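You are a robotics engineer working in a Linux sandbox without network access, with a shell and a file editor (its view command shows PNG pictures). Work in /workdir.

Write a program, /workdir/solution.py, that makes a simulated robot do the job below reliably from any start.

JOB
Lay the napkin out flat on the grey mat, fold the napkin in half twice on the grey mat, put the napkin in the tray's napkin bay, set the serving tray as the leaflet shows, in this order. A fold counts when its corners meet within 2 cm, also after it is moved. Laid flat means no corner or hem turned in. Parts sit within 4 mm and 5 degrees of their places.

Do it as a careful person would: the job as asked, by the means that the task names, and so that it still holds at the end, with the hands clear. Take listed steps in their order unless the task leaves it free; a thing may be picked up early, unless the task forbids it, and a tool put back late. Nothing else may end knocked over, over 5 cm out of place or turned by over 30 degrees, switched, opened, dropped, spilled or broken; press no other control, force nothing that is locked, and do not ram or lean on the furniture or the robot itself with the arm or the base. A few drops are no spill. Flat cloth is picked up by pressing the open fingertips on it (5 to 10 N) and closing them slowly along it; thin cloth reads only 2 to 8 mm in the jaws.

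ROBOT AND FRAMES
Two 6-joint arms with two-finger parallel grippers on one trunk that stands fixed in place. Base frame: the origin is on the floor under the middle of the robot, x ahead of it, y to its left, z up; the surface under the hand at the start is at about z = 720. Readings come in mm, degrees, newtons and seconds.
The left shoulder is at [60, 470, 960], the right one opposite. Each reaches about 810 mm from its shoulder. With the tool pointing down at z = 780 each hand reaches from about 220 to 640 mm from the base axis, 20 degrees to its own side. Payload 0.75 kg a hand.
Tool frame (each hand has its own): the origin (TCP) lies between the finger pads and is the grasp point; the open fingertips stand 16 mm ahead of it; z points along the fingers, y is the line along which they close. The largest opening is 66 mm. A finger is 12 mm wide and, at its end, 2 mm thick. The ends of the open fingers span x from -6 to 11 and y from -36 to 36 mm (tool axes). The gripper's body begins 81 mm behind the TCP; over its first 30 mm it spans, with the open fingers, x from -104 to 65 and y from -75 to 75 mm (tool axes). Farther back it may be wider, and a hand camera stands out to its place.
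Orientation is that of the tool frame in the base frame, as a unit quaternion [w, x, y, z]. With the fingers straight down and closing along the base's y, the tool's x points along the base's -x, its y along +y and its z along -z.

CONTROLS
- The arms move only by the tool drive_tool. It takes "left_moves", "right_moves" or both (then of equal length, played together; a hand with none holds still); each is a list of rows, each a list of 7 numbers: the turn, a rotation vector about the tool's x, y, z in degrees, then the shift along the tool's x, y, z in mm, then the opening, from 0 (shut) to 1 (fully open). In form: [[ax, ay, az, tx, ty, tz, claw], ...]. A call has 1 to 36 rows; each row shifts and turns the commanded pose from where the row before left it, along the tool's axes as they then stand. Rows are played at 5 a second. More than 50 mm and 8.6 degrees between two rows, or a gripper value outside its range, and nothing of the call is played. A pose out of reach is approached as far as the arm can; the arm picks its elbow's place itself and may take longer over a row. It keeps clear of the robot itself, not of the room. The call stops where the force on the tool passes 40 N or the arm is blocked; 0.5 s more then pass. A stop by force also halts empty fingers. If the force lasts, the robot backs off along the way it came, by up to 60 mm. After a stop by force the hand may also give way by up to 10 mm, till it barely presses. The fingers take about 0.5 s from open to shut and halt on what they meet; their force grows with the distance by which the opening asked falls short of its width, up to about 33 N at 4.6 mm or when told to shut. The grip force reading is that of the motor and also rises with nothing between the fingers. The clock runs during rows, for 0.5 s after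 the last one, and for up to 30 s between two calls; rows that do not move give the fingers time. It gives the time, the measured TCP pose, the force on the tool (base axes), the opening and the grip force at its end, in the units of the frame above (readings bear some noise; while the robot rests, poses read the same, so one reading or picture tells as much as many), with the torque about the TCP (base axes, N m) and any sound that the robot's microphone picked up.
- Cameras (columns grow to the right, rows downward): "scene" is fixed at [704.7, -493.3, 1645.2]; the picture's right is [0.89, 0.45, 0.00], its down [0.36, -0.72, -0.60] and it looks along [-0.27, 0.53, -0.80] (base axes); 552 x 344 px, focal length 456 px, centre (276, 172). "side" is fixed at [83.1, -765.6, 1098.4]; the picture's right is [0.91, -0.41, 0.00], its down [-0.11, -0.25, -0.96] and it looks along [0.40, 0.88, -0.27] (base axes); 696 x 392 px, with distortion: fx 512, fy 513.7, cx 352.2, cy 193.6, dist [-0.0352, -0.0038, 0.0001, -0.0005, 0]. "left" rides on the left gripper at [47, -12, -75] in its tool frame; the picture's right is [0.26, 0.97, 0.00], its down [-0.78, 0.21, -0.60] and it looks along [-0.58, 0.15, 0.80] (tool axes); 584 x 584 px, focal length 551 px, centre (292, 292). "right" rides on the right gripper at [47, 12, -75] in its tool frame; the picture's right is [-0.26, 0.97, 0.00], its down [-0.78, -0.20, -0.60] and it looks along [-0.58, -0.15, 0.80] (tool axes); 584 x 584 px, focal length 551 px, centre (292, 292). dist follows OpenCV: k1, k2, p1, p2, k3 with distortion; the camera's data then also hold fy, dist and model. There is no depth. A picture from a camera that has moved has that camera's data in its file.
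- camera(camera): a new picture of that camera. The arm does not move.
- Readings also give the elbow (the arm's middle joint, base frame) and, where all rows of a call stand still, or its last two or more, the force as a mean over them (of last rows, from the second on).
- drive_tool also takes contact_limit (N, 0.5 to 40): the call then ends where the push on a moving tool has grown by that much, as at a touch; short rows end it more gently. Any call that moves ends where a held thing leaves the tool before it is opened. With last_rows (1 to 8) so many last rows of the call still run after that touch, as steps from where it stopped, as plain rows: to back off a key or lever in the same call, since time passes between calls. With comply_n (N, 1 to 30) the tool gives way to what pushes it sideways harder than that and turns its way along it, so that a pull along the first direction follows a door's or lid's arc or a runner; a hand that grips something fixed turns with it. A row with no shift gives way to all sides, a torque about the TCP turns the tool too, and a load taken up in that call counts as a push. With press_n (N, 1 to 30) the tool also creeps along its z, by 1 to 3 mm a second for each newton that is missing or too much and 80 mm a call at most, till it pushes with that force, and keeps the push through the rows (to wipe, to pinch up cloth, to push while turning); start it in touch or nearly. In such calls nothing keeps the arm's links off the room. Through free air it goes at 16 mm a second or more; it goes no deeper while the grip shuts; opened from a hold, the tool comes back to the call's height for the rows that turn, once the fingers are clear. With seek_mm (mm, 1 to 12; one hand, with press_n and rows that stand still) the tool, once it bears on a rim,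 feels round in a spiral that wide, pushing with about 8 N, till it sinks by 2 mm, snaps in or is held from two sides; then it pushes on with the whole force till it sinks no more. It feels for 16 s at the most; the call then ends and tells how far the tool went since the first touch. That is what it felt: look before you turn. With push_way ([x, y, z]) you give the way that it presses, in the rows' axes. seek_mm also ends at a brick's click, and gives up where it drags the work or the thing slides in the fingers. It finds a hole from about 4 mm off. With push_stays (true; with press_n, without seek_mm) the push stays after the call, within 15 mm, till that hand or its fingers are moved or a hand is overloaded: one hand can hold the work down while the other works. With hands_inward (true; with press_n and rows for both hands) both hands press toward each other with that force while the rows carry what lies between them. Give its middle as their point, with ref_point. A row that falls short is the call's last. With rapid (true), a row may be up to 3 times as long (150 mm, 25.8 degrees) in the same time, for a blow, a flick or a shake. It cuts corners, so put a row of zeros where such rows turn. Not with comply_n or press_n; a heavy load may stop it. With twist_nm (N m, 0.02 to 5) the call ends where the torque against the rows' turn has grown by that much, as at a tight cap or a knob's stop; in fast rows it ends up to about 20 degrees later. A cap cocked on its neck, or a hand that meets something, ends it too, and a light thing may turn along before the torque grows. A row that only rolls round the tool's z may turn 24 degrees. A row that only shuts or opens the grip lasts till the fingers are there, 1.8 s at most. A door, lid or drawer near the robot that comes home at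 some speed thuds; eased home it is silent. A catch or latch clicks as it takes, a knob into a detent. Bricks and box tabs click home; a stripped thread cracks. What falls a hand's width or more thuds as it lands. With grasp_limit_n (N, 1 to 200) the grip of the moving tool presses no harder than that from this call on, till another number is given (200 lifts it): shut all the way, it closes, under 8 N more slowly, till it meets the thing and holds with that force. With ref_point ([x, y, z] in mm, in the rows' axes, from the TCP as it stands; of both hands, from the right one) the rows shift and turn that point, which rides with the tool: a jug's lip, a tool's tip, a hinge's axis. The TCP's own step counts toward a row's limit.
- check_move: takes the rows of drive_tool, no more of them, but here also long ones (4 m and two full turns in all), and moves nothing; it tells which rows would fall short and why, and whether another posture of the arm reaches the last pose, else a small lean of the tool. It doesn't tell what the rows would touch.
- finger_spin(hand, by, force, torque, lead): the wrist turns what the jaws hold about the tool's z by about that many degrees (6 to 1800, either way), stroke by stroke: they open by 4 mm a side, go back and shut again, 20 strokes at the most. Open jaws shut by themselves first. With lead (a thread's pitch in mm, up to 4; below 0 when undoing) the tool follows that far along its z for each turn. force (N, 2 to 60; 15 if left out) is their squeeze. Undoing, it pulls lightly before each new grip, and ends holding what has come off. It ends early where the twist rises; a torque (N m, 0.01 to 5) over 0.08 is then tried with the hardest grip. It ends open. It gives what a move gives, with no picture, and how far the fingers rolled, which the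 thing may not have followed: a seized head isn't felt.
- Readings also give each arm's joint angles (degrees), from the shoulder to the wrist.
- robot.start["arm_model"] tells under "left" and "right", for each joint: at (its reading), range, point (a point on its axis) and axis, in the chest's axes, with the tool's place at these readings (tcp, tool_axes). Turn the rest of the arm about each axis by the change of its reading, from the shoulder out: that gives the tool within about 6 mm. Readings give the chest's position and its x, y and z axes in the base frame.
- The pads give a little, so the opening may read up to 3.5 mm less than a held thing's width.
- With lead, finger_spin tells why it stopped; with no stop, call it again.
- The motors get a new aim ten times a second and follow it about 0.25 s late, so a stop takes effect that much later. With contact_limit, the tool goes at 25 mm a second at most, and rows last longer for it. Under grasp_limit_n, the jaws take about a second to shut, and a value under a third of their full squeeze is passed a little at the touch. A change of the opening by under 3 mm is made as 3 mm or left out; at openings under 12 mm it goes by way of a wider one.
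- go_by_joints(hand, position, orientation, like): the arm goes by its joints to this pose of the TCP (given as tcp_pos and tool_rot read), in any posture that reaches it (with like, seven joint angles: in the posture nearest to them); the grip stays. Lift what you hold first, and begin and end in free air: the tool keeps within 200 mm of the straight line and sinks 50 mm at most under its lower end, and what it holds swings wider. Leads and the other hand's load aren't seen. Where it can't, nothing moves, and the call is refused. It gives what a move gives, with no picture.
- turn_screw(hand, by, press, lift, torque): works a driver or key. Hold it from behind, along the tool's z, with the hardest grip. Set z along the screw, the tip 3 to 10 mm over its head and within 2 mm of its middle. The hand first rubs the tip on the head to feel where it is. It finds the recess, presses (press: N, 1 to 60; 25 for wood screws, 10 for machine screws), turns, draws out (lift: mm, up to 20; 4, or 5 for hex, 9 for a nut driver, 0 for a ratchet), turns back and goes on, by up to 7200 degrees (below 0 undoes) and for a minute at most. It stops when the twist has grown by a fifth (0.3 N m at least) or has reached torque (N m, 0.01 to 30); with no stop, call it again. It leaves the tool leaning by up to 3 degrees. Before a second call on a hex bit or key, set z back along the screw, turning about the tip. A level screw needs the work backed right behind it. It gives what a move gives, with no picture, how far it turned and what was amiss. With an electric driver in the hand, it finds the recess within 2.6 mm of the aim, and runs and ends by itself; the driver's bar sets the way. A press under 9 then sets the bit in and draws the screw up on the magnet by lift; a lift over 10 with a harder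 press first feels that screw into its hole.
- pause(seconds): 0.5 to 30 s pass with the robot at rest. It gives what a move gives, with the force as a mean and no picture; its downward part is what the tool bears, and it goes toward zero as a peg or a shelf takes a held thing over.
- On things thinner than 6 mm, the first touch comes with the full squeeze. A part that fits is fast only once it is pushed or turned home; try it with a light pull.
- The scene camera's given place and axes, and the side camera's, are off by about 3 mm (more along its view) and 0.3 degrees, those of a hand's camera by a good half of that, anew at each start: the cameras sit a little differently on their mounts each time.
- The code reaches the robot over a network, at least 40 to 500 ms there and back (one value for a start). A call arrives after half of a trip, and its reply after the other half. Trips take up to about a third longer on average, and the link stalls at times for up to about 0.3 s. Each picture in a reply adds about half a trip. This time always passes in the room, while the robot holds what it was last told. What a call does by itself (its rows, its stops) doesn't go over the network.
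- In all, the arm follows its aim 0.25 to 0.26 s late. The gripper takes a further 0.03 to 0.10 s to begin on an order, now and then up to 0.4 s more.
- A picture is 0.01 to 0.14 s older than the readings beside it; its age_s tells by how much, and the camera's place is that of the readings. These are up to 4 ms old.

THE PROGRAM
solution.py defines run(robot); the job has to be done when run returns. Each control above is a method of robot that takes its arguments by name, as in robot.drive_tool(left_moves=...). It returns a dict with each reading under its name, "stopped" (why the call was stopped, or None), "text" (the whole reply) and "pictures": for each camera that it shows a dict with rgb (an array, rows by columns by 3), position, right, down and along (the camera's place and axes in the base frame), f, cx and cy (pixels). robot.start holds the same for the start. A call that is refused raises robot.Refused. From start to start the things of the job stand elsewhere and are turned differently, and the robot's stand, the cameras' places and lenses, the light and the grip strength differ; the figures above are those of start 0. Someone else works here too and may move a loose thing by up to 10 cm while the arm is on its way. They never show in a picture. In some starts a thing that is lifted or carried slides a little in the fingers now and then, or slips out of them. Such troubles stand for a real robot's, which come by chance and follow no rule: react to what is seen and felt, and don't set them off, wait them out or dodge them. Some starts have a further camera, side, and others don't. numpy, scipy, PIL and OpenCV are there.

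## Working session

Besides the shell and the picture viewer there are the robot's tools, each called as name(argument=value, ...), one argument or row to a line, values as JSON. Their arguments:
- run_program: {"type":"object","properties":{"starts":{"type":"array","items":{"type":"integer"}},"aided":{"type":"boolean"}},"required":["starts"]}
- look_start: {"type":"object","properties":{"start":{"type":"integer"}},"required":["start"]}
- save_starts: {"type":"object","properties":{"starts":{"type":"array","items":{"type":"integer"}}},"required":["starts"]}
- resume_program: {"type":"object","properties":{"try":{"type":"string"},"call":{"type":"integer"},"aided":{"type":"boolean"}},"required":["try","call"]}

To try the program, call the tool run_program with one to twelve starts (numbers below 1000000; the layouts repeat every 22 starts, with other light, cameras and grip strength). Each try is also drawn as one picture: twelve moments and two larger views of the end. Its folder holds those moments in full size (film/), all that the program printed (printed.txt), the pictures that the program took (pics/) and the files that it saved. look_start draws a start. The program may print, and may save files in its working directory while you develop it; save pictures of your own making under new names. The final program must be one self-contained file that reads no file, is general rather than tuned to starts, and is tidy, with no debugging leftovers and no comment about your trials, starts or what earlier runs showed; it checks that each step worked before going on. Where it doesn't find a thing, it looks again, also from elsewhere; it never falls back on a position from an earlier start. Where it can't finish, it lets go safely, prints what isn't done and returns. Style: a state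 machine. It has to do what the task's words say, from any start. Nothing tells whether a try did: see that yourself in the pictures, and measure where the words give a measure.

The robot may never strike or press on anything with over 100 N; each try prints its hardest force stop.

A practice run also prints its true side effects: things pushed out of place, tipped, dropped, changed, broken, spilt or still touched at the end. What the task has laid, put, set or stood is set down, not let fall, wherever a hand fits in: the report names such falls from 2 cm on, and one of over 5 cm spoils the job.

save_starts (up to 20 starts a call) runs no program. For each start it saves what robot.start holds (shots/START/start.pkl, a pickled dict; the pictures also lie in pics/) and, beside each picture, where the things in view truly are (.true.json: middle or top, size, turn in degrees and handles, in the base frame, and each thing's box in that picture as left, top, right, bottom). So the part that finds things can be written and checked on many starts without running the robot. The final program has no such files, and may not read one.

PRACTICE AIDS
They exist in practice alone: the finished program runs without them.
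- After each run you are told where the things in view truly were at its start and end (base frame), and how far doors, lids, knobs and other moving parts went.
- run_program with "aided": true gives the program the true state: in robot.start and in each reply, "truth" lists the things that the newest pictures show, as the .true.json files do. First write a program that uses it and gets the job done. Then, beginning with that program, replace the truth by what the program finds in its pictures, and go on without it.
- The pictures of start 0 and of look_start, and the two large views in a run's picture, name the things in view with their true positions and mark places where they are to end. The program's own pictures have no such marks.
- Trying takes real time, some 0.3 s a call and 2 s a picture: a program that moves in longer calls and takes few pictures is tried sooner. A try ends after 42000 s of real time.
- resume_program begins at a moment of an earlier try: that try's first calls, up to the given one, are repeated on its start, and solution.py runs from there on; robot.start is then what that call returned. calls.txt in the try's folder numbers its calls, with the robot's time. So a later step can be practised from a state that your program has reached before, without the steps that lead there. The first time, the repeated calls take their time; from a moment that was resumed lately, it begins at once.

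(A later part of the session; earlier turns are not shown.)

```bash
cd /workdir; ls; cat mk.sh; wc -l src/* dev/lib*.py dev/e2[89].py; cat src/a_core.py
```

```text
__pycache__
dev
mk.sh
pics
runs
shots
solution.py
src
start0
tools
var
view
cd /workdir; F=""; for n in "$@"; do F="$F dev/$n.py"; done; cat src/[a-y]_*.py src/z_dev.py $F > solution.py; python3 -m py_compile solution.py
  410 src/a_core.py
   71 src/b_calib.py
   93 src/c_cloth_sight.py
   57 src/z_dev.py
   99 dev/lib1.py
  118 dev/lib2.py
   15 dev/e28.py
   14 dev/e29.py
  877 total
"""Lay out and fold a napkin, put it in the tray's bay and set the condiment tray.

Lengths are in mm and angles in degrees; places are in the robot's base frame.
"""
import cv2
import numpy as np
from scipy import ndimage
from scipy.optimize import least_squares
from scipy.spatial.transform import Rotation

TABLE = 720.0
UP = np.array([0.0, 0.0, 1.0])


class Trouble(Exception):
    """A step did not work out."""


# ---------------------------------------------------------------- geometry

def turn(*vector):
    return Rotation.from_rotvec(np.ravel(vector), degrees=True).as_matrix()


def turn_vector(matrix):
    return Rotation.from_matrix(matrix).as_rotvec(degrees=True)


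def turn_between(a, b):
    axis = np.cross(a, b)
    return turn(unit(axis) * np.degrees(np.arctan2(norm(axis), np.dot(a, b))))


def norm(v):
    return np.linalg.norm(v, axis=-1)


def unit(v):
    v = np.asarray(v, float)
    return v / np.maximum(norm(v), 1e-9)[..., None]


def heading(angle):
    return np.array([np.cos(np.radians(angle)), np.sin(np.radians(angle)), 0.0])


def bearing(v):
    return np.degrees(np.arctan2(v[1], v[0]))


def wrap(angle, period=360.0):
    return (angle + period / 2) % period - period / 2


def at(p, z):
    return np.array([p[0], p[1], z], float)


def ease(t):
    return t * t * (3 - 2 * t)


# -------------------------------------------------------------------- arms

JAW = 66.0          # widest opening
TIP = 16.0          # the fingertips stand this far ahead of the TCP
ROLL = 168.0        # the wrist rolls this far either way
FINGERS_DOWN = np.diag([-1.0, 1.0, -1.0])
CAMERA_PLACE, CAMERA_SIGHT = np.array([47.0, -12.0, -75.0]), np.array([-0.58, 0.15, 0.80])


class Arm:
    """Kinematics of one arm, with the offsets between its motors and its links."""

    LINKS = np.array([[0, 0, 0], [60, 0, 300], [0, 0, 300], [0, 0, 0], [0, 0, 0], [0, 0, 200]], float)
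    MOVING = [0, 1, 3, 4, 5, 6]
    BENCH = np.array([208.0, 615.0, 836.0])     # a corner of the bench that the arms stand on
    HAND = np.array([[0, 0, 16, 26], [0, 0, -40, 26], [-30, 0, -96, 44], [0, 0, -96, 38], [0, 0, -150, 14],
                     [0, 0, -200, 10], [0, 60, -96, 24], [0, -60, -96, 24]], float)  # balls round the hand: place in tool axes, radius

    def __init__(self, name, start):
        model = start["arm_model"][name]
        self.name = name
        self.shoulder = np.array(model["point"][1]) + start["chest position"]
        s = model["axis"][0][2]
        self.axes = np.array([[0, 0, s], [0, 1, 0], [0, 1, 0], [0, 0, s], [0, 1, 0], [0, 0, s]], float)
        self.limits = np.array(model["range"])[self.MOVING]
        self.offsets = np.zeros(6)
        self.mount = np.zeros(6)
        self.read(start)
        self.command = self.read_pose
        self.opening = min(self.width, JAW)

    def read(self, reply):
        w, x, y, z = reply[self.name + "_tool_rot"]
        self.read_pose = (np.array(reply[self.name + "_tcp_pos"]), Rotation.from_quat([x, y, z, w]).as_matrix())
        self.joints = np.array(reply[self.name + "_joint angles"])[self.MOVING]
        self.width = reply[self.name + "_grip_width"]
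        self.force = np.array(reply.get(self.name + "_mean force", reply[self.name + "_force"]))

    def chain(self, q):
        """The tool's pose, and each joint's axis and place."""
        p, R, axes, places = self.shoulder, np.eye(3), [], []
        for axis, link, angle in zip(self.axes, self.LINKS, q):
            axes.append(R @ axis)
            places.append(p)
            R = R @ turn(axis * angle)
            p = p + R @ link
        return p, R, np.array(axes), np.array(places)

    def solve(self, p, R):
        """Joint angles for a pose, elbow up; None if it is too far or too near."""
        wrist = p - R @ self.LINKS[5] - self.shoulder
        upper, fore, far = norm(self.LINKS[1]), norm(self.LINKS[2]), norm(wrist)
        if not 60 < far < upper + fore - 2:
            return None
        crank = np.degrees(np.arctan2(self.LINKS[1, 0], self.LINKS[1, 2]))
        lean = np.degrees(np.arctan2(norm(wrist[:2]), wrist[2])
                          - np.arccos((upper ** 2 + far ** 2 - fore ** 2) / (2 * upper * far)))
        bend = np.degrees(np.arccos((far ** 2 - upper ** 2 - fore ** 2) / (2 * upper * fore)))
        rest = (turn(0, 0, bearing(wrist)) @ turn(0, lean + bend, 0)).T @ R
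        roll = wrap(bearing(rest[:, 2]), 180)
        rest = turn(0, 0, -roll) @ rest
        pitch = np.degrees(np.arctan2(rest[0, 2], rest[2, 2]))
        spin = bearing((turn(0, -pitch, 0) @ rest)[:, 0])
        s = self.axes[0, 2]
        return np.array([s * bearing(wrist), lean - crank, bend + crank, s * roll, pitch, s * spin])

    def reaches(self, p, R, spare=1.0):
        q, margin = self.solve(p, R), spare * np.array([2, 2, 2, 5, 5, 5])
        if q is None or not 23 + margin[2] < q[2] < 155 - margin[2]:
            return False
        hand = p + self.HAND[:, :3] @ R.T
        if np.any(norm(np.maximum(np.abs(hand) - self.BENCH, 0)) < self.HAND[:, 3] + 4 * spare):
            return False
        return bool(np.all(q > self.limits[:, 0] + margin) and np.all(q < self.limits[:, 1] - margin))

    def error(self, q, offsets=None):
        """The shift and turn that take a read pose to the true one."""
        p, R = self.chain(q)[:2]
        true_p, true_R = self.chain(q + (self.offsets if offsets is None else offsets))[:2]
        change = true_R @ R.T
        return true_p - change @ p, change

    @property
    def pose(self):
        shift, change = self.error(self.joints)
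        return shift + change @ self.read_pose[0], change @ self.read_pose[1]

    @property
    def place(self):
        return self.pose[0]

    def azimuth(self, p):
        return bearing(np.asarray(p[:2]) - self.shoulder[:2])

    def attitude(self, p, lean=0.0, roll=0.0, side=0.0):
        """Fingers down, rolled about themselves, then leaning away from the shoulder and to its left."""
        return turn(0, 0, self.azimuth(p)) @ turn(side, -lean, 0) @ turn(0, 0, roll) @ FINGERS_DOWN

    def stance(self, p, R):
        """The lean, roll and side that attitude() takes for this pose."""
        local = turn(0, 0, -self.azimuth(p)) @ R
        swing = turn_between(-UP, local[:, 2])
        side, back, _ = turn_vector(swing)
        return -back, bearing((swing.T @ local @ FINGERS_DOWN)[:, 0]), side

    def nearest_attitude(self, p, lean, roll, side=0.0):
        """The attitude, with its lean changed as little as the arm's reach demands."""
        for change in sorted(range(-70, 71), key=abs):
            R = self.attitude(p, lean + change, roll, side)
            if self.reaches(p, R):
                return R
        raise Trouble(f"the {self.name} hand cannot reach {np.round(p)}")

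    def aim(self, p, lean=0.0, yaw=None, opening=None):
        """A stop for Body.go(); with the fingers down the camera looks toward yaw and they close across it."""
        p = np.asarray(p, float)
        roll = 0.0 if yaw is None else np.clip(wrap(yaw - self.azimuth(p)), -ROLL, ROLL)
        return p, self.nearest_attitude(p, lean, roll), opening

    def standing(self, spot, yaw, rise=50.0):
        """The most upright pose with both fingertips on a spot, closing across yaw; None if there is none."""
        for tilt in sorted(range(-34, 39, 2), key=abs):
            R = turn(0, 0, yaw) @ turn(0, -tilt, 0) @ FINGERS_DOWN
            p = spot - R[:, 2] * TIP
            if self.reaches(p, R, 1.5) and self.reaches(p + rise * UP, R, 1.5):
                return p, R
        return None

    def sighting(self, eye, target, yaw=None):
        """A stop that puts the hand's camera at eye, looking at target; None if it is out of reach."""
        mirror = np.array([1, 1 if self.name == "left" else -1, 1])
        way = unit(np.asarray(target, float) - eye)
        yaw = bearing(way) if yaw is None else yaw
        tilt = np.degrees(np.arctan2(way @ heading(yaw), -way[2]))
        R = turn(0, 0, yaw) @ turn(0, 36 - tilt, 0) @ FINGERS_DOWN
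        R = turn_between(R @ (CAMERA_SIGHT * mirror), way) @ R
        p = eye - R @ (CAMERA_PLACE * mirror)
        return (p, R, JAW) if self.reaches(p, R) else None


# ---------------------------------------------------------------- pictures

FINGER_SHAPES = ([[0, 118], [135, 105], [132, 195], [0, 435]],
                 [[445, 245], [472, 192], [584, 255], [584, 584], [505, 584]])


class View:
    """A picture with its camera; a hand camera's place follows the arm's calibration."""

    def __init__(self, name, picture, arm=None):
        self.name, self.arm, self.rgb = name, arm, np.asarray(picture["rgb"])
        self.focal = np.array([picture["f"], picture.get("fy", picture["f"])])
        self.centre = np.array([picture["cx"], picture["cy"]])
        self.bulge = np.array(picture.get("dist", [0.0, 0.0]))[:2]
        u, _, v = np.linalg.svd(np.array([picture["right"], picture["down"], picture["along"]]).T)
        self.given = (np.array(picture["position"], float), u @ v)
        self.joints = arm.joints if arm else None
        self.width = arm.width if arm else None
        self.locate()

    def located(self, offsets, mount):
        p, R = self.given
        shift, change = self.arm.error(self.joints, offsets)
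        return shift + change @ (p + R @ mount[3:]), change @ R @ turn(mount[:3])

    def locate(self):
        self.eye, self.axes = self.located(self.arm.offsets, self.arm.mount) if self.arm else self.given

    def project(self, points):
        """Pixel indices of points; those behind the camera land far outside."""
        c = (np.asarray(points, float) - self.eye) @ self.axes
        x = np.where(c[..., 2:] > 1, c[..., :2] / np.maximum(c[..., 2:], 1), 50.0)
        r2 = np.minimum((x ** 2).sum(-1, keepdims=True), 1.5)
        return x * (1 + self.bulge[0] * r2 + self.bulge[1] * r2 ** 2) * self.focal + self.centre - 0.5

    def own_rays(self, pixels):
        x = seen = (np.asarray(pixels, float) + 0.5 - self.centre) / self.focal
        for _ in range(4):
            r2 = (x ** 2).sum(-1, keepdims=True)
            x = seen / (1 + self.bulge[0] * r2 + self.bulge[1] * r2 ** 2)
        return unit(np.concatenate([x, np.ones_like(x[..., :1])], -1))

    def on_level(self, pixels, z):
        rays = self.own_rays(pixels) @ self.axes.T
        return self.eye + rays * ((z - self.eye[2]) / np.minimum(rays[..., 2:], -1e-3))

    def free(self):
        """The part of the picture that the open fingers leave free."""
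        mask = np.ones(self.rgb.shape[:2], np.uint8)
        if self.arm:
            for shape in FINGER_SHAPES:
                cv2.fillPoly(mask, [np.array(shape)], 0)
            mask = cv2.erode(mask if self.name == "left" else mask[:, ::-1].copy(), np.ones((11, 11), np.uint8))
        return mask


# ------------------------------------------------------------------ motion

class Body:
    """Both arms and the cameras, moved in true poses."""

    ROW_MM, ROW_DEGREES, ROWS = 46.0, 7.9, 36

    def __init__(self, robot):
        self.robot = robot
        self.left, self.right = Arm("left", robot.start), Arm("right", robot.start)
        self.arms = (self.left, self.right)

    def other(self, arm):
        return self.right if arm is self.left else self.left

    def take(self, reply):
        for arm in self.arms:
            arm.read(reply)
        return reply

    def view(self, camera):
        arm = camera if isinstance(camera, Arm) else None
        name = arm.name if arm else camera
        return View(name, self.robot.camera(camera=name)["pictures"][name], arm)

    def wait(self, seconds):
        self.take(self.robot.pause(seconds=seconds))

    def drive(self, aims, **options):
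        """Play rows through the aims, {arm: [(place, axes, opening), ...]} as the motors read them.

        Returns why they were cut short, or None.
        """
        count = len(next(iter(aims.values())))
        for first in range(0, count, self.ROWS):
            moves = {}
            for arm, poses in aims.items():
                rows = moves[arm.name + "_moves"] = []
                for p, R, opening in poses[first:first + self.ROWS]:
                    last_p, last_R = arm.command
                    row = [*turn_vector(last_R.T @ R), *(last_R.T @ (p - last_p)), np.clip(opening / JAW, 0, 1)]
                    rows.append([float(v) for v in row])
                    arm.command, arm.opening = (p, R), opening
            reply = self.take(self.robot.drive_tool(**moves, **options))
            stopped = reply["stopped"] or next((key for key in reply if "out of reach" in key), None)
            if stopped or "press_n" in options:
                for arm in aims:
                    arm.command = arm.read_pose
            if stopped:
                return stopped
        return None

    def follow(self, curves, speed=200.0, **options):
        """Move along curves, {arm: t -> (joint angles, opening)} with t from 0 to 1, at up to speed mm/s."""
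        gaps = {}
        for arm, curve in curves.items():
            p, R = arm.chain(curve(0)[0] - arm.offsets)[:2]
            gaps[arm] = arm.command[0] - p, turn_vector(arm.command[1] @ R.T)

        def aims_at(arm, times):
            for t in times:
                q, opening = curves[arm](t)
                p, R = arm.chain(q - arm.offsets)[:2]
                yield p + gaps[arm][0] * (1 - t), turn(gaps[arm][1] * (1 - t)) @ R, opening

        fine = np.linspace(0, 1, 37)
        effort = np.zeros(len(fine) - 1)
        for arm in curves:
            poses = list(aims_at(arm, fine))
            effort = np.maximum(effort, [max(norm(b[0] - a[0]) / min(speed / 5, self.ROW_MM),
                                             norm(turn_vector(a[1].T @ b[1])) / self.ROW_DEGREES)
                                         for a, b in zip(poses, poses[1:])])
        done = np.concatenate([[0], np.cumsum(effort + 1e-6)])
        ramp = 2 if done[-1] > 2 else 0
        for count in range(int(np.ceil(done[-1])) + ramp, 400):
            steps = np.minimum(np.minimum(np.arange(count) + 1, count - np.arange(count)), ramp + 1)
            times = np.interp(np.cumsum(steps) / steps.sum() * done[-1], done, fine)
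            aims = {arm: list(aims_at(arm, times)) for arm in curves}
            if all(norm(b[0] - a[0]) < 49.5 and norm(turn_vector(a[1].T @ b[1])) < 8.5
                   for arm, poses in aims.items() for a, b in zip([arm.command] + poses, poses)):
                return self.drive(aims, **options)
        raise Trouble("no smooth way was found for the arm")

    @staticmethod
    def leg(arm, first, last):
        """Joint angles along a straight path, or along one by the joints where the wrist would swing over."""
        keys = np.array([[*p, *arm.stance(p, R)] for p, R, *_ in map(arm.chain, (first, last))])
        times = np.linspace(0, 1, 13)
        try:
            q = np.array([arm.solve(k[:3], arm.nearest_attitude(k[:3], *k[3:]))
                          for k in keys[0] + times[1:-1, None] * (keys[1] - keys[0])])
            q = np.vstack([first, q, last])
            if np.abs(np.diff(q[:, 3:], axis=0)).max() > 40 or (np.abs(q[:, 4]).min() < 10 < np.abs(q[:, 3]).max()):
                q[:, 3:] = first[3:] + times[:, None] * (last - first)[3:]
                q[:, :3] = first[:3] + times[:, None] * (last - first)[:3]
        except Trouble:
            q = first + times[:, None] * (last - first)
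        return lambda t: np.array([np.interp(t, times, column) for column in q.T])

    def route(self, arm, *stops):
        """A curve from here through stops (place, axes, opening); None keeps a value."""
        joints, openings = [arm.joints + arm.offsets], [arm.opening]
        for p, R, opening in stops:
            q = arm.solve(p, arm.nearest_attitude(p, *arm.stance(*arm.chain(joints[-1])[:2])) if R is None else R)
            if q is None:
                raise Trouble(f"the {arm.name} hand cannot reach {np.round(p)}")
            if abs(q[4]) < 4:
                q[3], q[5] = 0, wrap(q[3] + q[5])
            joints.append(q)
            openings.append(openings[-1] if opening is None else opening)
        legs = [self.leg(arm, first, last) for first, last in zip(joints, joints[1:])]

        def curve(t):
            k = min(int(t * len(legs)), len(legs) - 1)
            return legs[k](t * len(legs) - k), np.interp(t * len(legs), range(len(joints)), openings)
        return curve

    def move(self, stops, **options):
        """Take arms through their stops, {arm: [stop, ...]}; a way that falls short is taken up again."""
        for _ in range(3):
            stopped = self.follow({arm: self.route(arm, *way) for arm, way in stops.items()}, **options)
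            if not stopped or "out of reach" not in stopped:
                return stopped
            stops = {arm: way[-1:] for arm, way in stops.items()}
        raise Trouble("an arm did not get where it was sent")

    def go(self, arm, *stops, **options):
        return self.move({arm: stops}, **options)

    def go_both(self, left_stops, right_stops, **options):
        return self.move({self.left: left_stops, self.right: right_stops}, **options)

    def grip(self, arm, opening, rows=1, **options):
        return self.drive({arm: [(*arm.command, w) for w in np.linspace(arm.opening, opening, rows + 1)[1:]]},
                          **options)

    def shift(self, arm, by, rows=1, **options):
        """Move the command by a true shift, leaving the joints' lag as it is."""
        p, R = arm.command
        by = arm.error(arm.joints)[1].T @ np.asarray(by, float)
        return self.drive({arm: [(p + by * (k + 1) / rows, R, arm.opening) for k in range(rows)]}, **options)

    def settle(self, arm, p, R=None, within=1.5, tries=3):
        """Work off what the soft joints lag behind a pose."""
        for _ in range(tries):
            here, axes = arm.pose
            twist = np.zeros(3) if R is None else turn_vector(R @ axes.T)
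            if norm(p - here) < within and norm(twist) < within / 2:
                break
            step = (p - here) * min(1.0, 20 / max(norm(p - here), 1e-6))
            if self.drive({arm: [(arm.command[0] + step, turn(np.clip(twist, -3, 3)) @ arm.command[1], arm.opening)]}):
                break
```

```bash
cd /workdir; cat src/z_dev.py; cat dev/lib1.py; cat dev/lib2.py
```

```text
# ==== development only ====
import pickle, time
np.set_printoptions(suppress=True, precision=1, linewidth=200)
class _D: n = 0; truth = {}; t0 = time.time(); log = []; now = 0; last = None; tag = ''
class _Spy:
    def __init__(s, robot):
        s._r = robot; s.start = robot.start; s.Refused = robot.Refused; _D.last = robot.start; _D.t0 = time.time(); _D.calls = 0
        for t in robot.start.get('truth', []): _D.truth[t['name']] = t
    def __getattr__(s, name):
        f = getattr(s._r, name)
        def call(**kw):
            r = f(**kw); _D.calls += 1
            for t in r.get('truth') or []: _D.truth[t['name']] = t
            if 'time' in r: _D.now = r['time']; _D.last = r
            open('text.txt','a').write(f'--- {_D.calls} {name} {[(k,len(v) if isinstance(v,list) else v) for k,v in kw.items()]}\n'+r.get('text','')+'\n')
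            for k in r:
                if 'out of reach' in k: print('   SHORT', _D.calls, k[:10], r[k], flush=True)
            if r.get('stopped'): print('   STOP', name, r['stopped'], flush=True)
            if name == 'camera':
                p = dict(r['pictures'][kw['camera']])
                p.update(cam=kw['camera'], tag=_D.tag, truth=r.get('truth'), calls=_D.calls, cal={a.name: (a.offsets, a.mount) for a in _D.body.arms},
                         read={k: v for k, v in _D.last.items() if k not in ('pictures', 'text', 'truth', 'arm_model')})
                pickle.dump(p, open(f'p{_D.n:03d}.pkl', 'wb')); _D.n += 1
            return r
        return call
def dev_body(robot):
    _D.body = Body(_Spy(robot)) if 'arm_model' in robot.start else None
    if _D.body is None:
        robot.start['arm_model'] = pickle.load(open('/workdir/shots/0/start.pkl', 'rb'))['arm_model']
        _D.body = Body(_Spy(robot))
    return _D.body
def show(arm, tag=''):
    p = arm.place; lean, yaw, side = arm.stance(*arm.pose); yaw += arm.azimuth(p)
    print(f'[{_D.calls}] t={_D.now} real={time.time() - _D.t0:.0f}', tag, arm.name, p, f'lean {lean:.1f} side {side:.1f} yaw {yaw:.1f} w {arm.width}', 'F', arm.force, flush=True)
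def nap(tag=''):
    t = _D.truth.get('napkin')
    if t: print(f'[{_D.calls}] t={_D.now} real={time.time() - _D.t0:.0f}', tag, 'NAP', np.array(t['own_corners']).astype(int).tolist(), 'open', t['lies_open'], 'top', t['top_z'],
                {k: v for k, v in t.items() if k not in ('own_corners', 'lies_open', 'top_z', 'name', 'centre', 'corners')}, flush=True)
def pic(b, cam, tag=''):
    _D.tag = tag; v = b.view(cam); _D.tag = ''; return v
def corners(): return np.array(_D.truth['napkin']['own_corners'])
CAL = {0: ([0.49, -0.24, 0.06, 0.15, -0.57, -0.59, -0.03, -0.08, -0.04, -0.34, 0.55, -3.87], [0.43, -0.07, -0.17, -2.81, 2.13, 2.0, 0.18, 0.01, 0.01, -0.1, 1.25, 0.32]),
       3: ([-0.14, -0.22, 0.55, 0.44, -0.07, -0.29, 0.11, -0.24, -0.07, -0.92, -1.06, -0.46], [-0.04, 0.12, -0.04, 0.07, 0.72, -4.19, 0.18, 0.02, 0.02, -0.54, -0.83, 2.7]),
       10: ([-0.21, 0.22, -0.36, 0.44, 0.45, -1.82, -0.11, -0.05, -0.02, -1.07, 0.14, -0.43], [-0.94, -0.19, 0.43, 2.69, -0.52, -1.23, -0.19, 0.07, 0.06, -1.13, -0.41, -3.04])}
import os
def start_no(): return int(os.getcwd().split('start')[-1].split('_')[0])
def load_cal(b):
    f = f'/workdir/cal/{start_no()}.pkl'
    c = pickle.load(open(f, 'rb')) if os.path.exists(f) else CAL[start_no()]
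    for a, v in zip(b.arms, c):
        a.offsets, a.mount = np.array(v[:6]), np.array(v[6:])
        if _D.last[a.name + '_grip_force'] > 5: a.opening = 0
def save_cal(b):
    os.makedirs('/workdir/cal', exist_ok=True)
    pickle.dump([np.r_[a.offsets, a.mount] for a in b.arms], open(f'/workdir/cal/{start_no()}.pkl', 'wb'))
def variant():
    n=0
    while True:
        try: os.mkdir(f'/workdir/var/{n}'); print('VARIANT',n); return n
        except FileExistsError: n+=1
def pinch(b,arm,p,yaw,opening=50,force=6,lean=0,rows=6,level=TABLE,tag=''):
    tip,R=arm.standing(at(p,level),yaw)
    b.go(arm,(tip+UP*50,R,opening)); 
    if tag: pic(b,arm,tag+' above')
    b.go(arm,(tip+UP*10,R,opening),speed=100); b.settle(arm,tip+UP*8,R,tries=1)
    way=[float(v) for v in R.T@-UP]
    b.grip(arm,opening,4,press_n=force,push_way=way)
    b.grip(arm,0,rows,press_n=force,push_way=way); show(arm,'pinched')
def unpinch(b,arm,opening=44,force=4,rows=5):
    way=[float(v) for v in arm.pose[1].T@-UP]
    b.grip(arm,0,3,press_n=force,push_way=way)
    b.grip(arm,opening,rows,press_n=force,push_way=way)
def survey(b,tag,c=(480,250)):
    L=b.left; c=at(c,720)
    for back in (60,100,140,180,220):
        s=L.sighting(c+UP*520-heading(L.azimuth(c))*back,c-heading(L.azimuth(c))*40,L.azimuth(c))
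        if s: break
    b.go(L,(L.place+UP*70,None,None),s,speed=230); v=pic(b,L,tag); nap(tag); return v
def look_hang(b,arm,grip,z,tag,dist=340):
    target=at(grip,z); base=bearing(target-arm.shoulder)
    stops=[(a,arm.sighting(target-heading(base+a)*dist,target)) for a in range(-80,81,5)]
    stops=[(a,s) for a,s in stops if s and (90 if z>1000 else 240)<s[0][0]<560]
    a0,a1=stops[0][0],stops[-1][0]; mid=np.clip(0,a0+40,a1-40) if a1-a0>80 else (a0+a1)/2
    V=[]
    for a in (mid-40,mid,mid+40):
        k=min(stops,key=lambda s:abs(s[0]-a)); b.go(arm,k[1],speed=240); V.append(pic(b,arm,f'{tag} {k[0]}'))
    return Hanging(V,grip)
def take_from_below(b,R,h):
    m,_=h.section(15); m=h.tip+np.clip(m-h.tip,-8,15)*[0.7,0.7,1]; Rr=R.aim(m,155)[1]; z=Rr[:,2]; p=m-z*8
    b.go(R,(p-z*70-UP*10,Rr,66)); b.go(R,(p-z*10,Rr,66),speed=120); b.settle(R,p,tries=1); pic(b,R,'below'); b.grip(R,0,2); show(R,'A')
def take_hem(b,L,h,height=60):
    m,e=h.section(height); print('section',m,e)
    best=None
    for s in (1,-1):
        for off in range(-40,41,10):
            for lean in (80,70,60):
                way=bearing(-s*e)+off; Rr=turn(0,0,way)@turn(0,-lean,0)@FINGERS_DOWN; p=m+s*e+heading(way)*5
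                if L.reaches(p,Rr) and L.reaches(p-Rr[:,2]*80,Rr):
                    cost=abs(off)+0.5*(80-lean)+0.6*max(0,abs(wrap(way-L.azimuth(p)))-30)
                    if best is None or cost<best[0]: best=(cost,p,Rr,off,lean,way)
    _,p,Rr,*r=best; print('hem',p,r); z=Rr[:,2]
    b.go(L,(p-z*80,Rr,66)); pic(b,L,'hem near'); b.go(L,(p-z*10,Rr,66),speed=120); b.settle(L,p,tries=1); pic(b,L,'hem at'); b.grip(L,0,2); show(L,'P')
def pair(b,pr,pl,leanL=0,leanR=60,rollR=0):
    pr=np.array(pr,float); pl=np.array(pl,float)
    return b.left.aim(pl,leanL,bearing(pr-pl)), b.right.aim(pr,leanR,b.right.azimuth(pr)+rollR)
def overhead(b,c,tag,h=450,back=90):
    L=b.left; c=at(c,720)
    s=next(filter(None,(L.sighting(c+UP*z-heading(L.azimuth(c))*k,c+heading(L.azimuth(c))*40,L.azimuth(c)) for z in range(h,200,-20) for k in range(back,260,30))))
    b.go(L,s,speed=230); v=pic(b,L,tag); nap(tag); return v
def inward(c,k):
    return unit(unit(at(c[(k+1)%4]-c[k],0))+unit(at(c[(k+3)%4]-c[k],0)))
def near_yaw(arm,p,yaw,want=None):
    want=arm.azimuth(p) if want is None else want
    return want+wrap(yaw-want,180)
def slide(b,arm,p,q,yaw,yaw2=None,opening=60,force=4,level=TABLE,step=20):
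    """press at p, slide to q"""
    yaw2=yaw if yaw2 is None else yaw2
    tip,R=arm.standing(at(p,level),yaw)
    b.go(arm,(tip+UP*50,R,opening)); b.go(arm,(tip+UP*8,R,opening),speed=100)
    way=[float(v) for v in R.T@-UP]
    b.grip(arm,opening,4,press_n=force,push_way=way); show(arm,'pressed')
    z=arm.place[2]; q,R2=arm.standing(at(q,level),yaw2)
    b.go(arm,(at(q,z),R2,opening),speed=step*5,press_n=force,push_way=way); show(arm,'slid')
    b.go(arm,(arm.place+UP*70,None,66))
def carry(b,arm,q,yaw,h=60,end=12,speed=110,bow=0,tag=None):
    """carry what is pinched so that the fingertips come over q"""
    p,R=arm.pose; p=p+R[:,2]*TIP; q=at(q,TABLE); side=np.cross(UP,unit(q-at(p,TABLE))); S=[]
    for t,z in ((0.08,0.55*h),(0.25,h),(0.5,h),(0.8,h),(0.95,0.6*h+0.4*end),(1,end)):
        s=at(p+(q-p)*t+side*bow*np.sin(np.pi*t),TABLE+z); S.append((*arm.standing(s,yaw,0),None))
    if tag:
        b.go(arm,*S[:3],speed=speed); pic(b,'scene',tag+' mid'); nap('mid'); b.go(arm,*S[3:],speed=speed); pic(b,'scene',tag+' end')
    else: b.go(arm,*S,speed=speed)
    nap('carried'); show(arm)
def let_go(b,arm,opening=50):
    b.grip(arm,opening,3); b.go(arm,(arm.place+UP*80,None,66),speed=150)
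def sweep(b,q,yaw,yaw2,h,pivot=None,end=12,speed=110,tag=None):
    L=b.left; p,R=L.pose; p=at(p+R[:,2]*TIP,TABLE); q=at(q,TABLE); S=[]
    for s,z in ((0.06,0.4*h),(0.2,0.8*h),(0.4,h),(0.6,h),(0.8,0.8*h),(0.95,0.35*h+0.6*end),(1,end)):
        if pivot is None: x=p+(q-p)*s+UP*z
        else:
            o=at(pivot,TABLE); r=norm(p-o)+(norm(q-o)-norm(p-o))*s; w=bearing(p-o)+wrap(bearing(q-o)-bearing(p-o))*s
            x=o+heading(w)*np.sqrt(r*r-z*z)+UP*z
        S.append((*L.standing(x,yaw+(yaw2-yaw)*min(1,s*1.2),0),None))
    b.go(L,*S,speed=speed)
    if tag: pic(b,'scene',tag); nap(tag); show(L)
def hems(c,a,t,o):
    e=unit(at(c[o]-c[a],0)); f=np.cross(UP,e); f*=np.sign(f@(c[t]-c[a])); return e,f
def pinch2(b,p,yaw,opening):
    L=b.left
    for k in range(2):
        c=corners(); pinch(b,L,p,yaw,opening=opening,force=8+2*k,rows=8+4*k)
        if L.width>0.5: return True
        pic(b,'scene'); print('missed',corners()-c); b.go(L,(L.place+UP*30,None,None)); p=p+(corners()-c)[np.argmin(norm(c-p))]
    return False
def posed(L,spot,yaw,pitch_axis=None,pitch=0):
    """fingertips on spot; closing across yaw; pitched about an axis; leaning out as the reach demands"""
    out=np.cross(heading(L.azimuth(spot)),UP)
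    for extra in sorted(range(-30,45,2),key=abs):
        R=turn(out*extra)@(turn(pitch_axis*pitch) if pitch else np.eye(3))@turn(0,0,yaw)@FINGERS_DOWN
        p=spot-R[:,2]*TIP
        if L.reaches(p,R,1.5): return p,R
    raise Trouble(f'no pose {spot} {yaw} {pitch}')
def arc(b,q,yaw,yaw2,h,pivot=None,end=12,speed=110,axis=None,pitch=0):
    L=b.left; p,R=L.pose; p=at(p+R[:,2]*TIP,TABLE); q=at(q,TABLE); S=[]
    for s,z in ((0.06,0.4*h),(0.2,0.8*h),(0.4,h),(0.6,h),(0.8,0.8*h),(0.95,0.35*h+0.6*end),(1,end)):
        if pivot is None: x=p+(q-p)*s+UP*z
        else:
            o=at(pivot,TABLE); r=norm(p-o)+(norm(q-o)-norm(p-o))*s; w=bearing(p-o)+wrap(bearing(q-o)-bearing(p-o))*s
            x=o+heading(w)*np.sqrt(r*r-z*z)+UP*z
        S.append((*posed(L,x,yaw+(yaw2-yaw)*min(1,s*1.2),axis,pitch*min(1,s*1.2)),None))
    b.go(L,*S,speed=speed)
    return S[-1]
def flip(b,a,t,o,ot,ke,kf,ie,jf,qe,qf,h,pitch=0,second=False,opening=36,end=12,want=None):
    """corner a to corner t; closing along ke*e+kf*f; pinch at ie,jf; set at qe,qf"""
    L=b.left; c=corners(); e,f=hems(c,a,ot if second else t,o)
    if second: f=np.cross(UP,e); f*=np.sign(f@(c[t]-c[a]))
    E=unit(at(c[ot]-c[t],0)); F=np.cross(UP,E); F*=-np.sign(F@(c[t]-c[a]))
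    p=c[a]+e*ie+f*jf; k=ke*e+kf*f; K=ke*E+kf*F
    rot=wrap(bearing(K)-bearing(k),180)
    yaw=near_yaw(L,p,bearing(k)+90,(L.azimuth(p)+(0 if want is None else want))-rot/2)
    if not pinch2(b,p,yaw,opening): raise Trouble('missed')
    q=c[t]+E*qe+F*qf
    s=arc(b,q,yaw,yaw+rot,h,c[o] if second else None,end=end,axis=np.cross(-UP,F),pitch=pitch)
    pic(b,'scene','set'); c=corners(); tip=L.place+L.pose[1][:,2]*TIP; M=np.array([E,F,UP])
    print('held: tips',M@(tip-c[t]),'corner',M@(c[a]-c[t]),'w',L.width)
    return M
def result(b,tag,M,pairs,c0=(470,480),h=500):
    overhead(b,c0,tag,h=h,back=40); c=corners()
    print('RESULT',tag,[(M@(c[a]-at(c[t],721))).round().tolist() for a,t in pairs],flush=True)
def peek(b,tag,M,a,o):
    pic(b,'scene',tag); L=b.left; tip=L.place+L.pose[1][:,2]*TIP
    print(f'  [{_D.calls}]',tag,'tips',(M@(tip-o)).round(),'corner',(M@(corners()[a]-o)).round(),'w',L.width,flush=True)
def hook(b,a,t,o,ot,second,h,qf=45,pitch=0,slack=0,jf=20,ie=9,opening=36):
    L=b.left; c=corners(); e=unit(at(c[o]-c[a],0)); f=np.cross(UP,e); f*=np.sign(f@(c[t]-c[a]))
    E=unit(at(c[ot]-c[t],0)); F=np.cross(UP,E); F*=-np.sign(F@(c[t]-c[a]))
    p=c[a]+e*ie+f*jf; rot=wrap(bearing(F)-bearing(f),180); yaw=near_yaw(L,p,bearing(e),L.azimuth(p)-rot/2)
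    if not pinch2(b,p,yaw,opening): raise Trouble('missed')
    p=at(L.place+L.pose[1][:,2]*TIP,TABLE); q=at(c[t]+E*ie+F*qf,TABLE); S=[]; axis=np.cross(-UP,F)
    for s,z in ((0.06,0.4*h),(0.2,0.8*h),(0.4,h),(0.6,h),(0.8,0.8*h),(0.95,0.35*h+8),(1,12)):
        x=p+(q-p)*s+UP*z
        if second:
            k=at(c[o],TABLE); r=norm(p-k)+(norm(q-k)-norm(p-k))*s-slack*np.sin(np.pi*s)**0.5; w=bearing(p-k)+wrap(bearing(q-k)-bearing(p-k))*s
            x=k+heading(w)*np.sqrt(r*r-z*z)+UP*z
        S.append((*posed(L,x,yaw+rot*min(1,s*1.2),axis,pitch*min(1,s*1.2)),None))
    b.go(L,*S,speed=110); pic(b,'scene','set'); c=corners()
    E=unit(at(c[ot]-c[t],0)); F=np.cross(UP,E)*np.sign(np.cross(UP,E)@F)
    return np.array([E,F,UP]),at(c[t],721),yaw+rot
def pinch(b,arm,p,yaw,opening=50,force=8,lean=0,rows=8,level=TABLE,tag='',R=None):
    if R is None: tip,R=arm.standing(at(p,level),yaw)
    else: tip=at(p,level)-R[:,2]*TIP
    b.go(arm,(tip+UP*50,R,opening)); b.go(arm,(tip+UP*10,R,opening),speed=100); b.settle(arm,tip+UP*8,R,tries=1)
    way=[float(v) for v in R.T@-UP]; P=dict(press_n=force,push_way=way)
    b.grip(arm,opening,4,**P); T=[]
    for k in range(3):
        y=arm.pose[1][:,1]; tilt=np.degrees(np.arcsin(y[2])); T.append(round(tilt,2))
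        if abs(tilt)<0.25: break
        fix=turn(unit(np.cross(UP,y))*tilt*1.5)
        b.drive({arm:[(arm.command[0],fix@arm.command[1],opening)]*3},**P)
    y=arm.pose[1][:,1]; T.append(round(np.degrees(np.arcsin(y[2])),2)); c=corners()
    b.grip(arm,0,rows,**P); y=arm.pose[1][:,1]; print('tilts',[float(t) for t in T],round(np.degrees(np.arcsin(y[2])),2),'w',arm.width,'off',(arm.place+arm.pose[1][:,2]*TIP-at(p,level)).round())
def watcher(b,target=(450,520,740)):
    R=b.right; s=next(filter(None,(R.sighting(np.array([x,y,z]),np.array(target,float)) for y in range(160,-100,-20) for x,z in ((380,1040),(300,1040)))))
    b.go(R,s)
def corner_over(b,a,t,o,ot,h,qe=18,qf=18,pitch=35,slack=None,watch=False,depth=26,opening=36):
    L=b.left; c=corners(); e=unit(at(c[o]-c[a],0)); f=np.cross(UP,e); f*=np.sign(f@(c[t]-c[a]))
    E=unit(at(c[ot]-c[t],0)); F=np.cross(UP,E); F*=-np.sign(F@(c[t]-c[a]))
    p=c[a]+unit(e+f)*depth; rot=wrap(bearing(E-F)-bearing(e-f),180) if slack is None else wrap(bearing(E+F)-bearing(-e-f)); yaw=near_yaw(L,p,bearing(e+f),L.azimuth(p)-rot/2)
    if slack is None: rot=wrap(bearing(E+F)-bearing(-e-f))
    if not pinch2(b,p,yaw,opening): raise Trouble('missed')
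    p=at(L.place+L.pose[1][:,2]*TIP,TABLE); q=at(c[t]+E*qe+F*qf,TABLE); S=[]; axis=np.cross(-UP,F if slack is None else unit(E+F))
    for s,z in ((0.06,0.4*h),(0.2,0.8*h),(0.4,h),(0.6,h),(0.8,0.8*h),(0.95,0.35*h+8),(1,14)):
        x=p+(q-p)*s+UP*z
        if slack is not None:
            k=at(c[o],TABLE); r=norm(p-k)+(norm(q-k)-norm(p-k))*s-slack*np.sin(np.pi*s)**0.5; w=bearing(p-k)+wrap(bearing(q-k)-bearing(p-k))*s
            x=k+heading(w)*np.sqrt(r*r-z*z)+UP*z
        S.append((*posed(L,x,yaw+rot*min(1,s*1.2),axis,pitch*min(1,s*1.2)),None))
    if watch:
        for part in (S[:2],S[2:3],S[3:4],S[4:5],S[5:]): b.go(L,*part,speed=110); pic(b,b.right,'w!')
    else: b.go(L,*S,speed=110)
    M=np.array([E,F,UP]); peek(b,'held',M,a,at(c[t],721)); return M
def tool(z,y):
    z=unit(z); y=unit(y-z*(y@z)); return np.array([np.cross(y,z),y,z]).T
def right_at(b,p,d,roll=0,lean=75):
    """R pointing along d as far as reach allows; roll 0: closing level, camera below"""
    R=b.right; az=R.azimuth(p); best=None
    for dl in sorted(range(-30,21,3),key=abs):
        for share in (1,0.8,0.6,0.4,0.2,0):
            w=az+wrap(d-az)*share; A=turn(0,0,w)@turn(0,-(lean+dl),0)@FINGERS_DOWN@turn(0,0,roll)
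            cost=abs(dl)+abs(wrap(d-w))
            if R.reaches(p,A) and (best is None or cost<best[0]): best=(cost,A)
    if best is None: raise Trouble(f'R cannot reach {p}')
    return np.array(p,float),best[1]
def r_edge(b,x,radius): return np.array([x,b.right.shoulder[1]+np.sqrt(radius**2-(x-b.right.shoulder[0])**2),0])
def tips(arm): p,R=arm.pose; return p+R[:,2]*TIP
def press_at(b,arm,p,R,opening,force=8,within=2.5):
    spot=at(p,TABLE); tip=spot-R[:,2]*TIP; way=[float(v) for v in R.T@-UP]; P=dict(press_n=force,push_way=way)
    b.go(arm,(tip+UP*50,R,opening),(tip+UP*12,R,opening),speed=150); miss=heading(arm.azimuth(spot))*2.5; twist=np.zeros(3); log=[]
    for k in range(4):
        b.settle(arm,tip+UP*7-miss,turn(twist)@R,tries=2,within=1.0); before=tips(arm)-spot
        b.grip(arm,opening,4,**P); off=at(tips(arm)-spot,0); y=arm.pose[1][:,1]; tilt=np.degrees(np.arcsin(y[2]))
        log.append((before.round(1).tolist(),off[:2].round(1).tolist(),round(float(tilt),2)))
        if k==3 or abs(off@y)<within and norm(off)<5 and abs(tilt)<0.4: break
        miss=off-at(before,0); twist=twist+unit(np.cross(UP,y))*tilt
        b.shift(arm,UP*14,rows=2)
    print('press',log); return P
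def pinch3(b,arm,p,R,opening=36,force=8,within=2.5):
    P=press_at(b,arm,p,R,opening,force,within); b.grip(arm,0,8,**P); print('  w',arm.width,'off',(tips(arm)-at(p,TABLE)).round(1))
def flat_corners():
    c=corners().astype(float)
    for k in range(4):
        if c[k,2]>730: c[k]=c[(k+1)%4]+c[(k+3)%4]-c[(k+2)%4]
    return c
```

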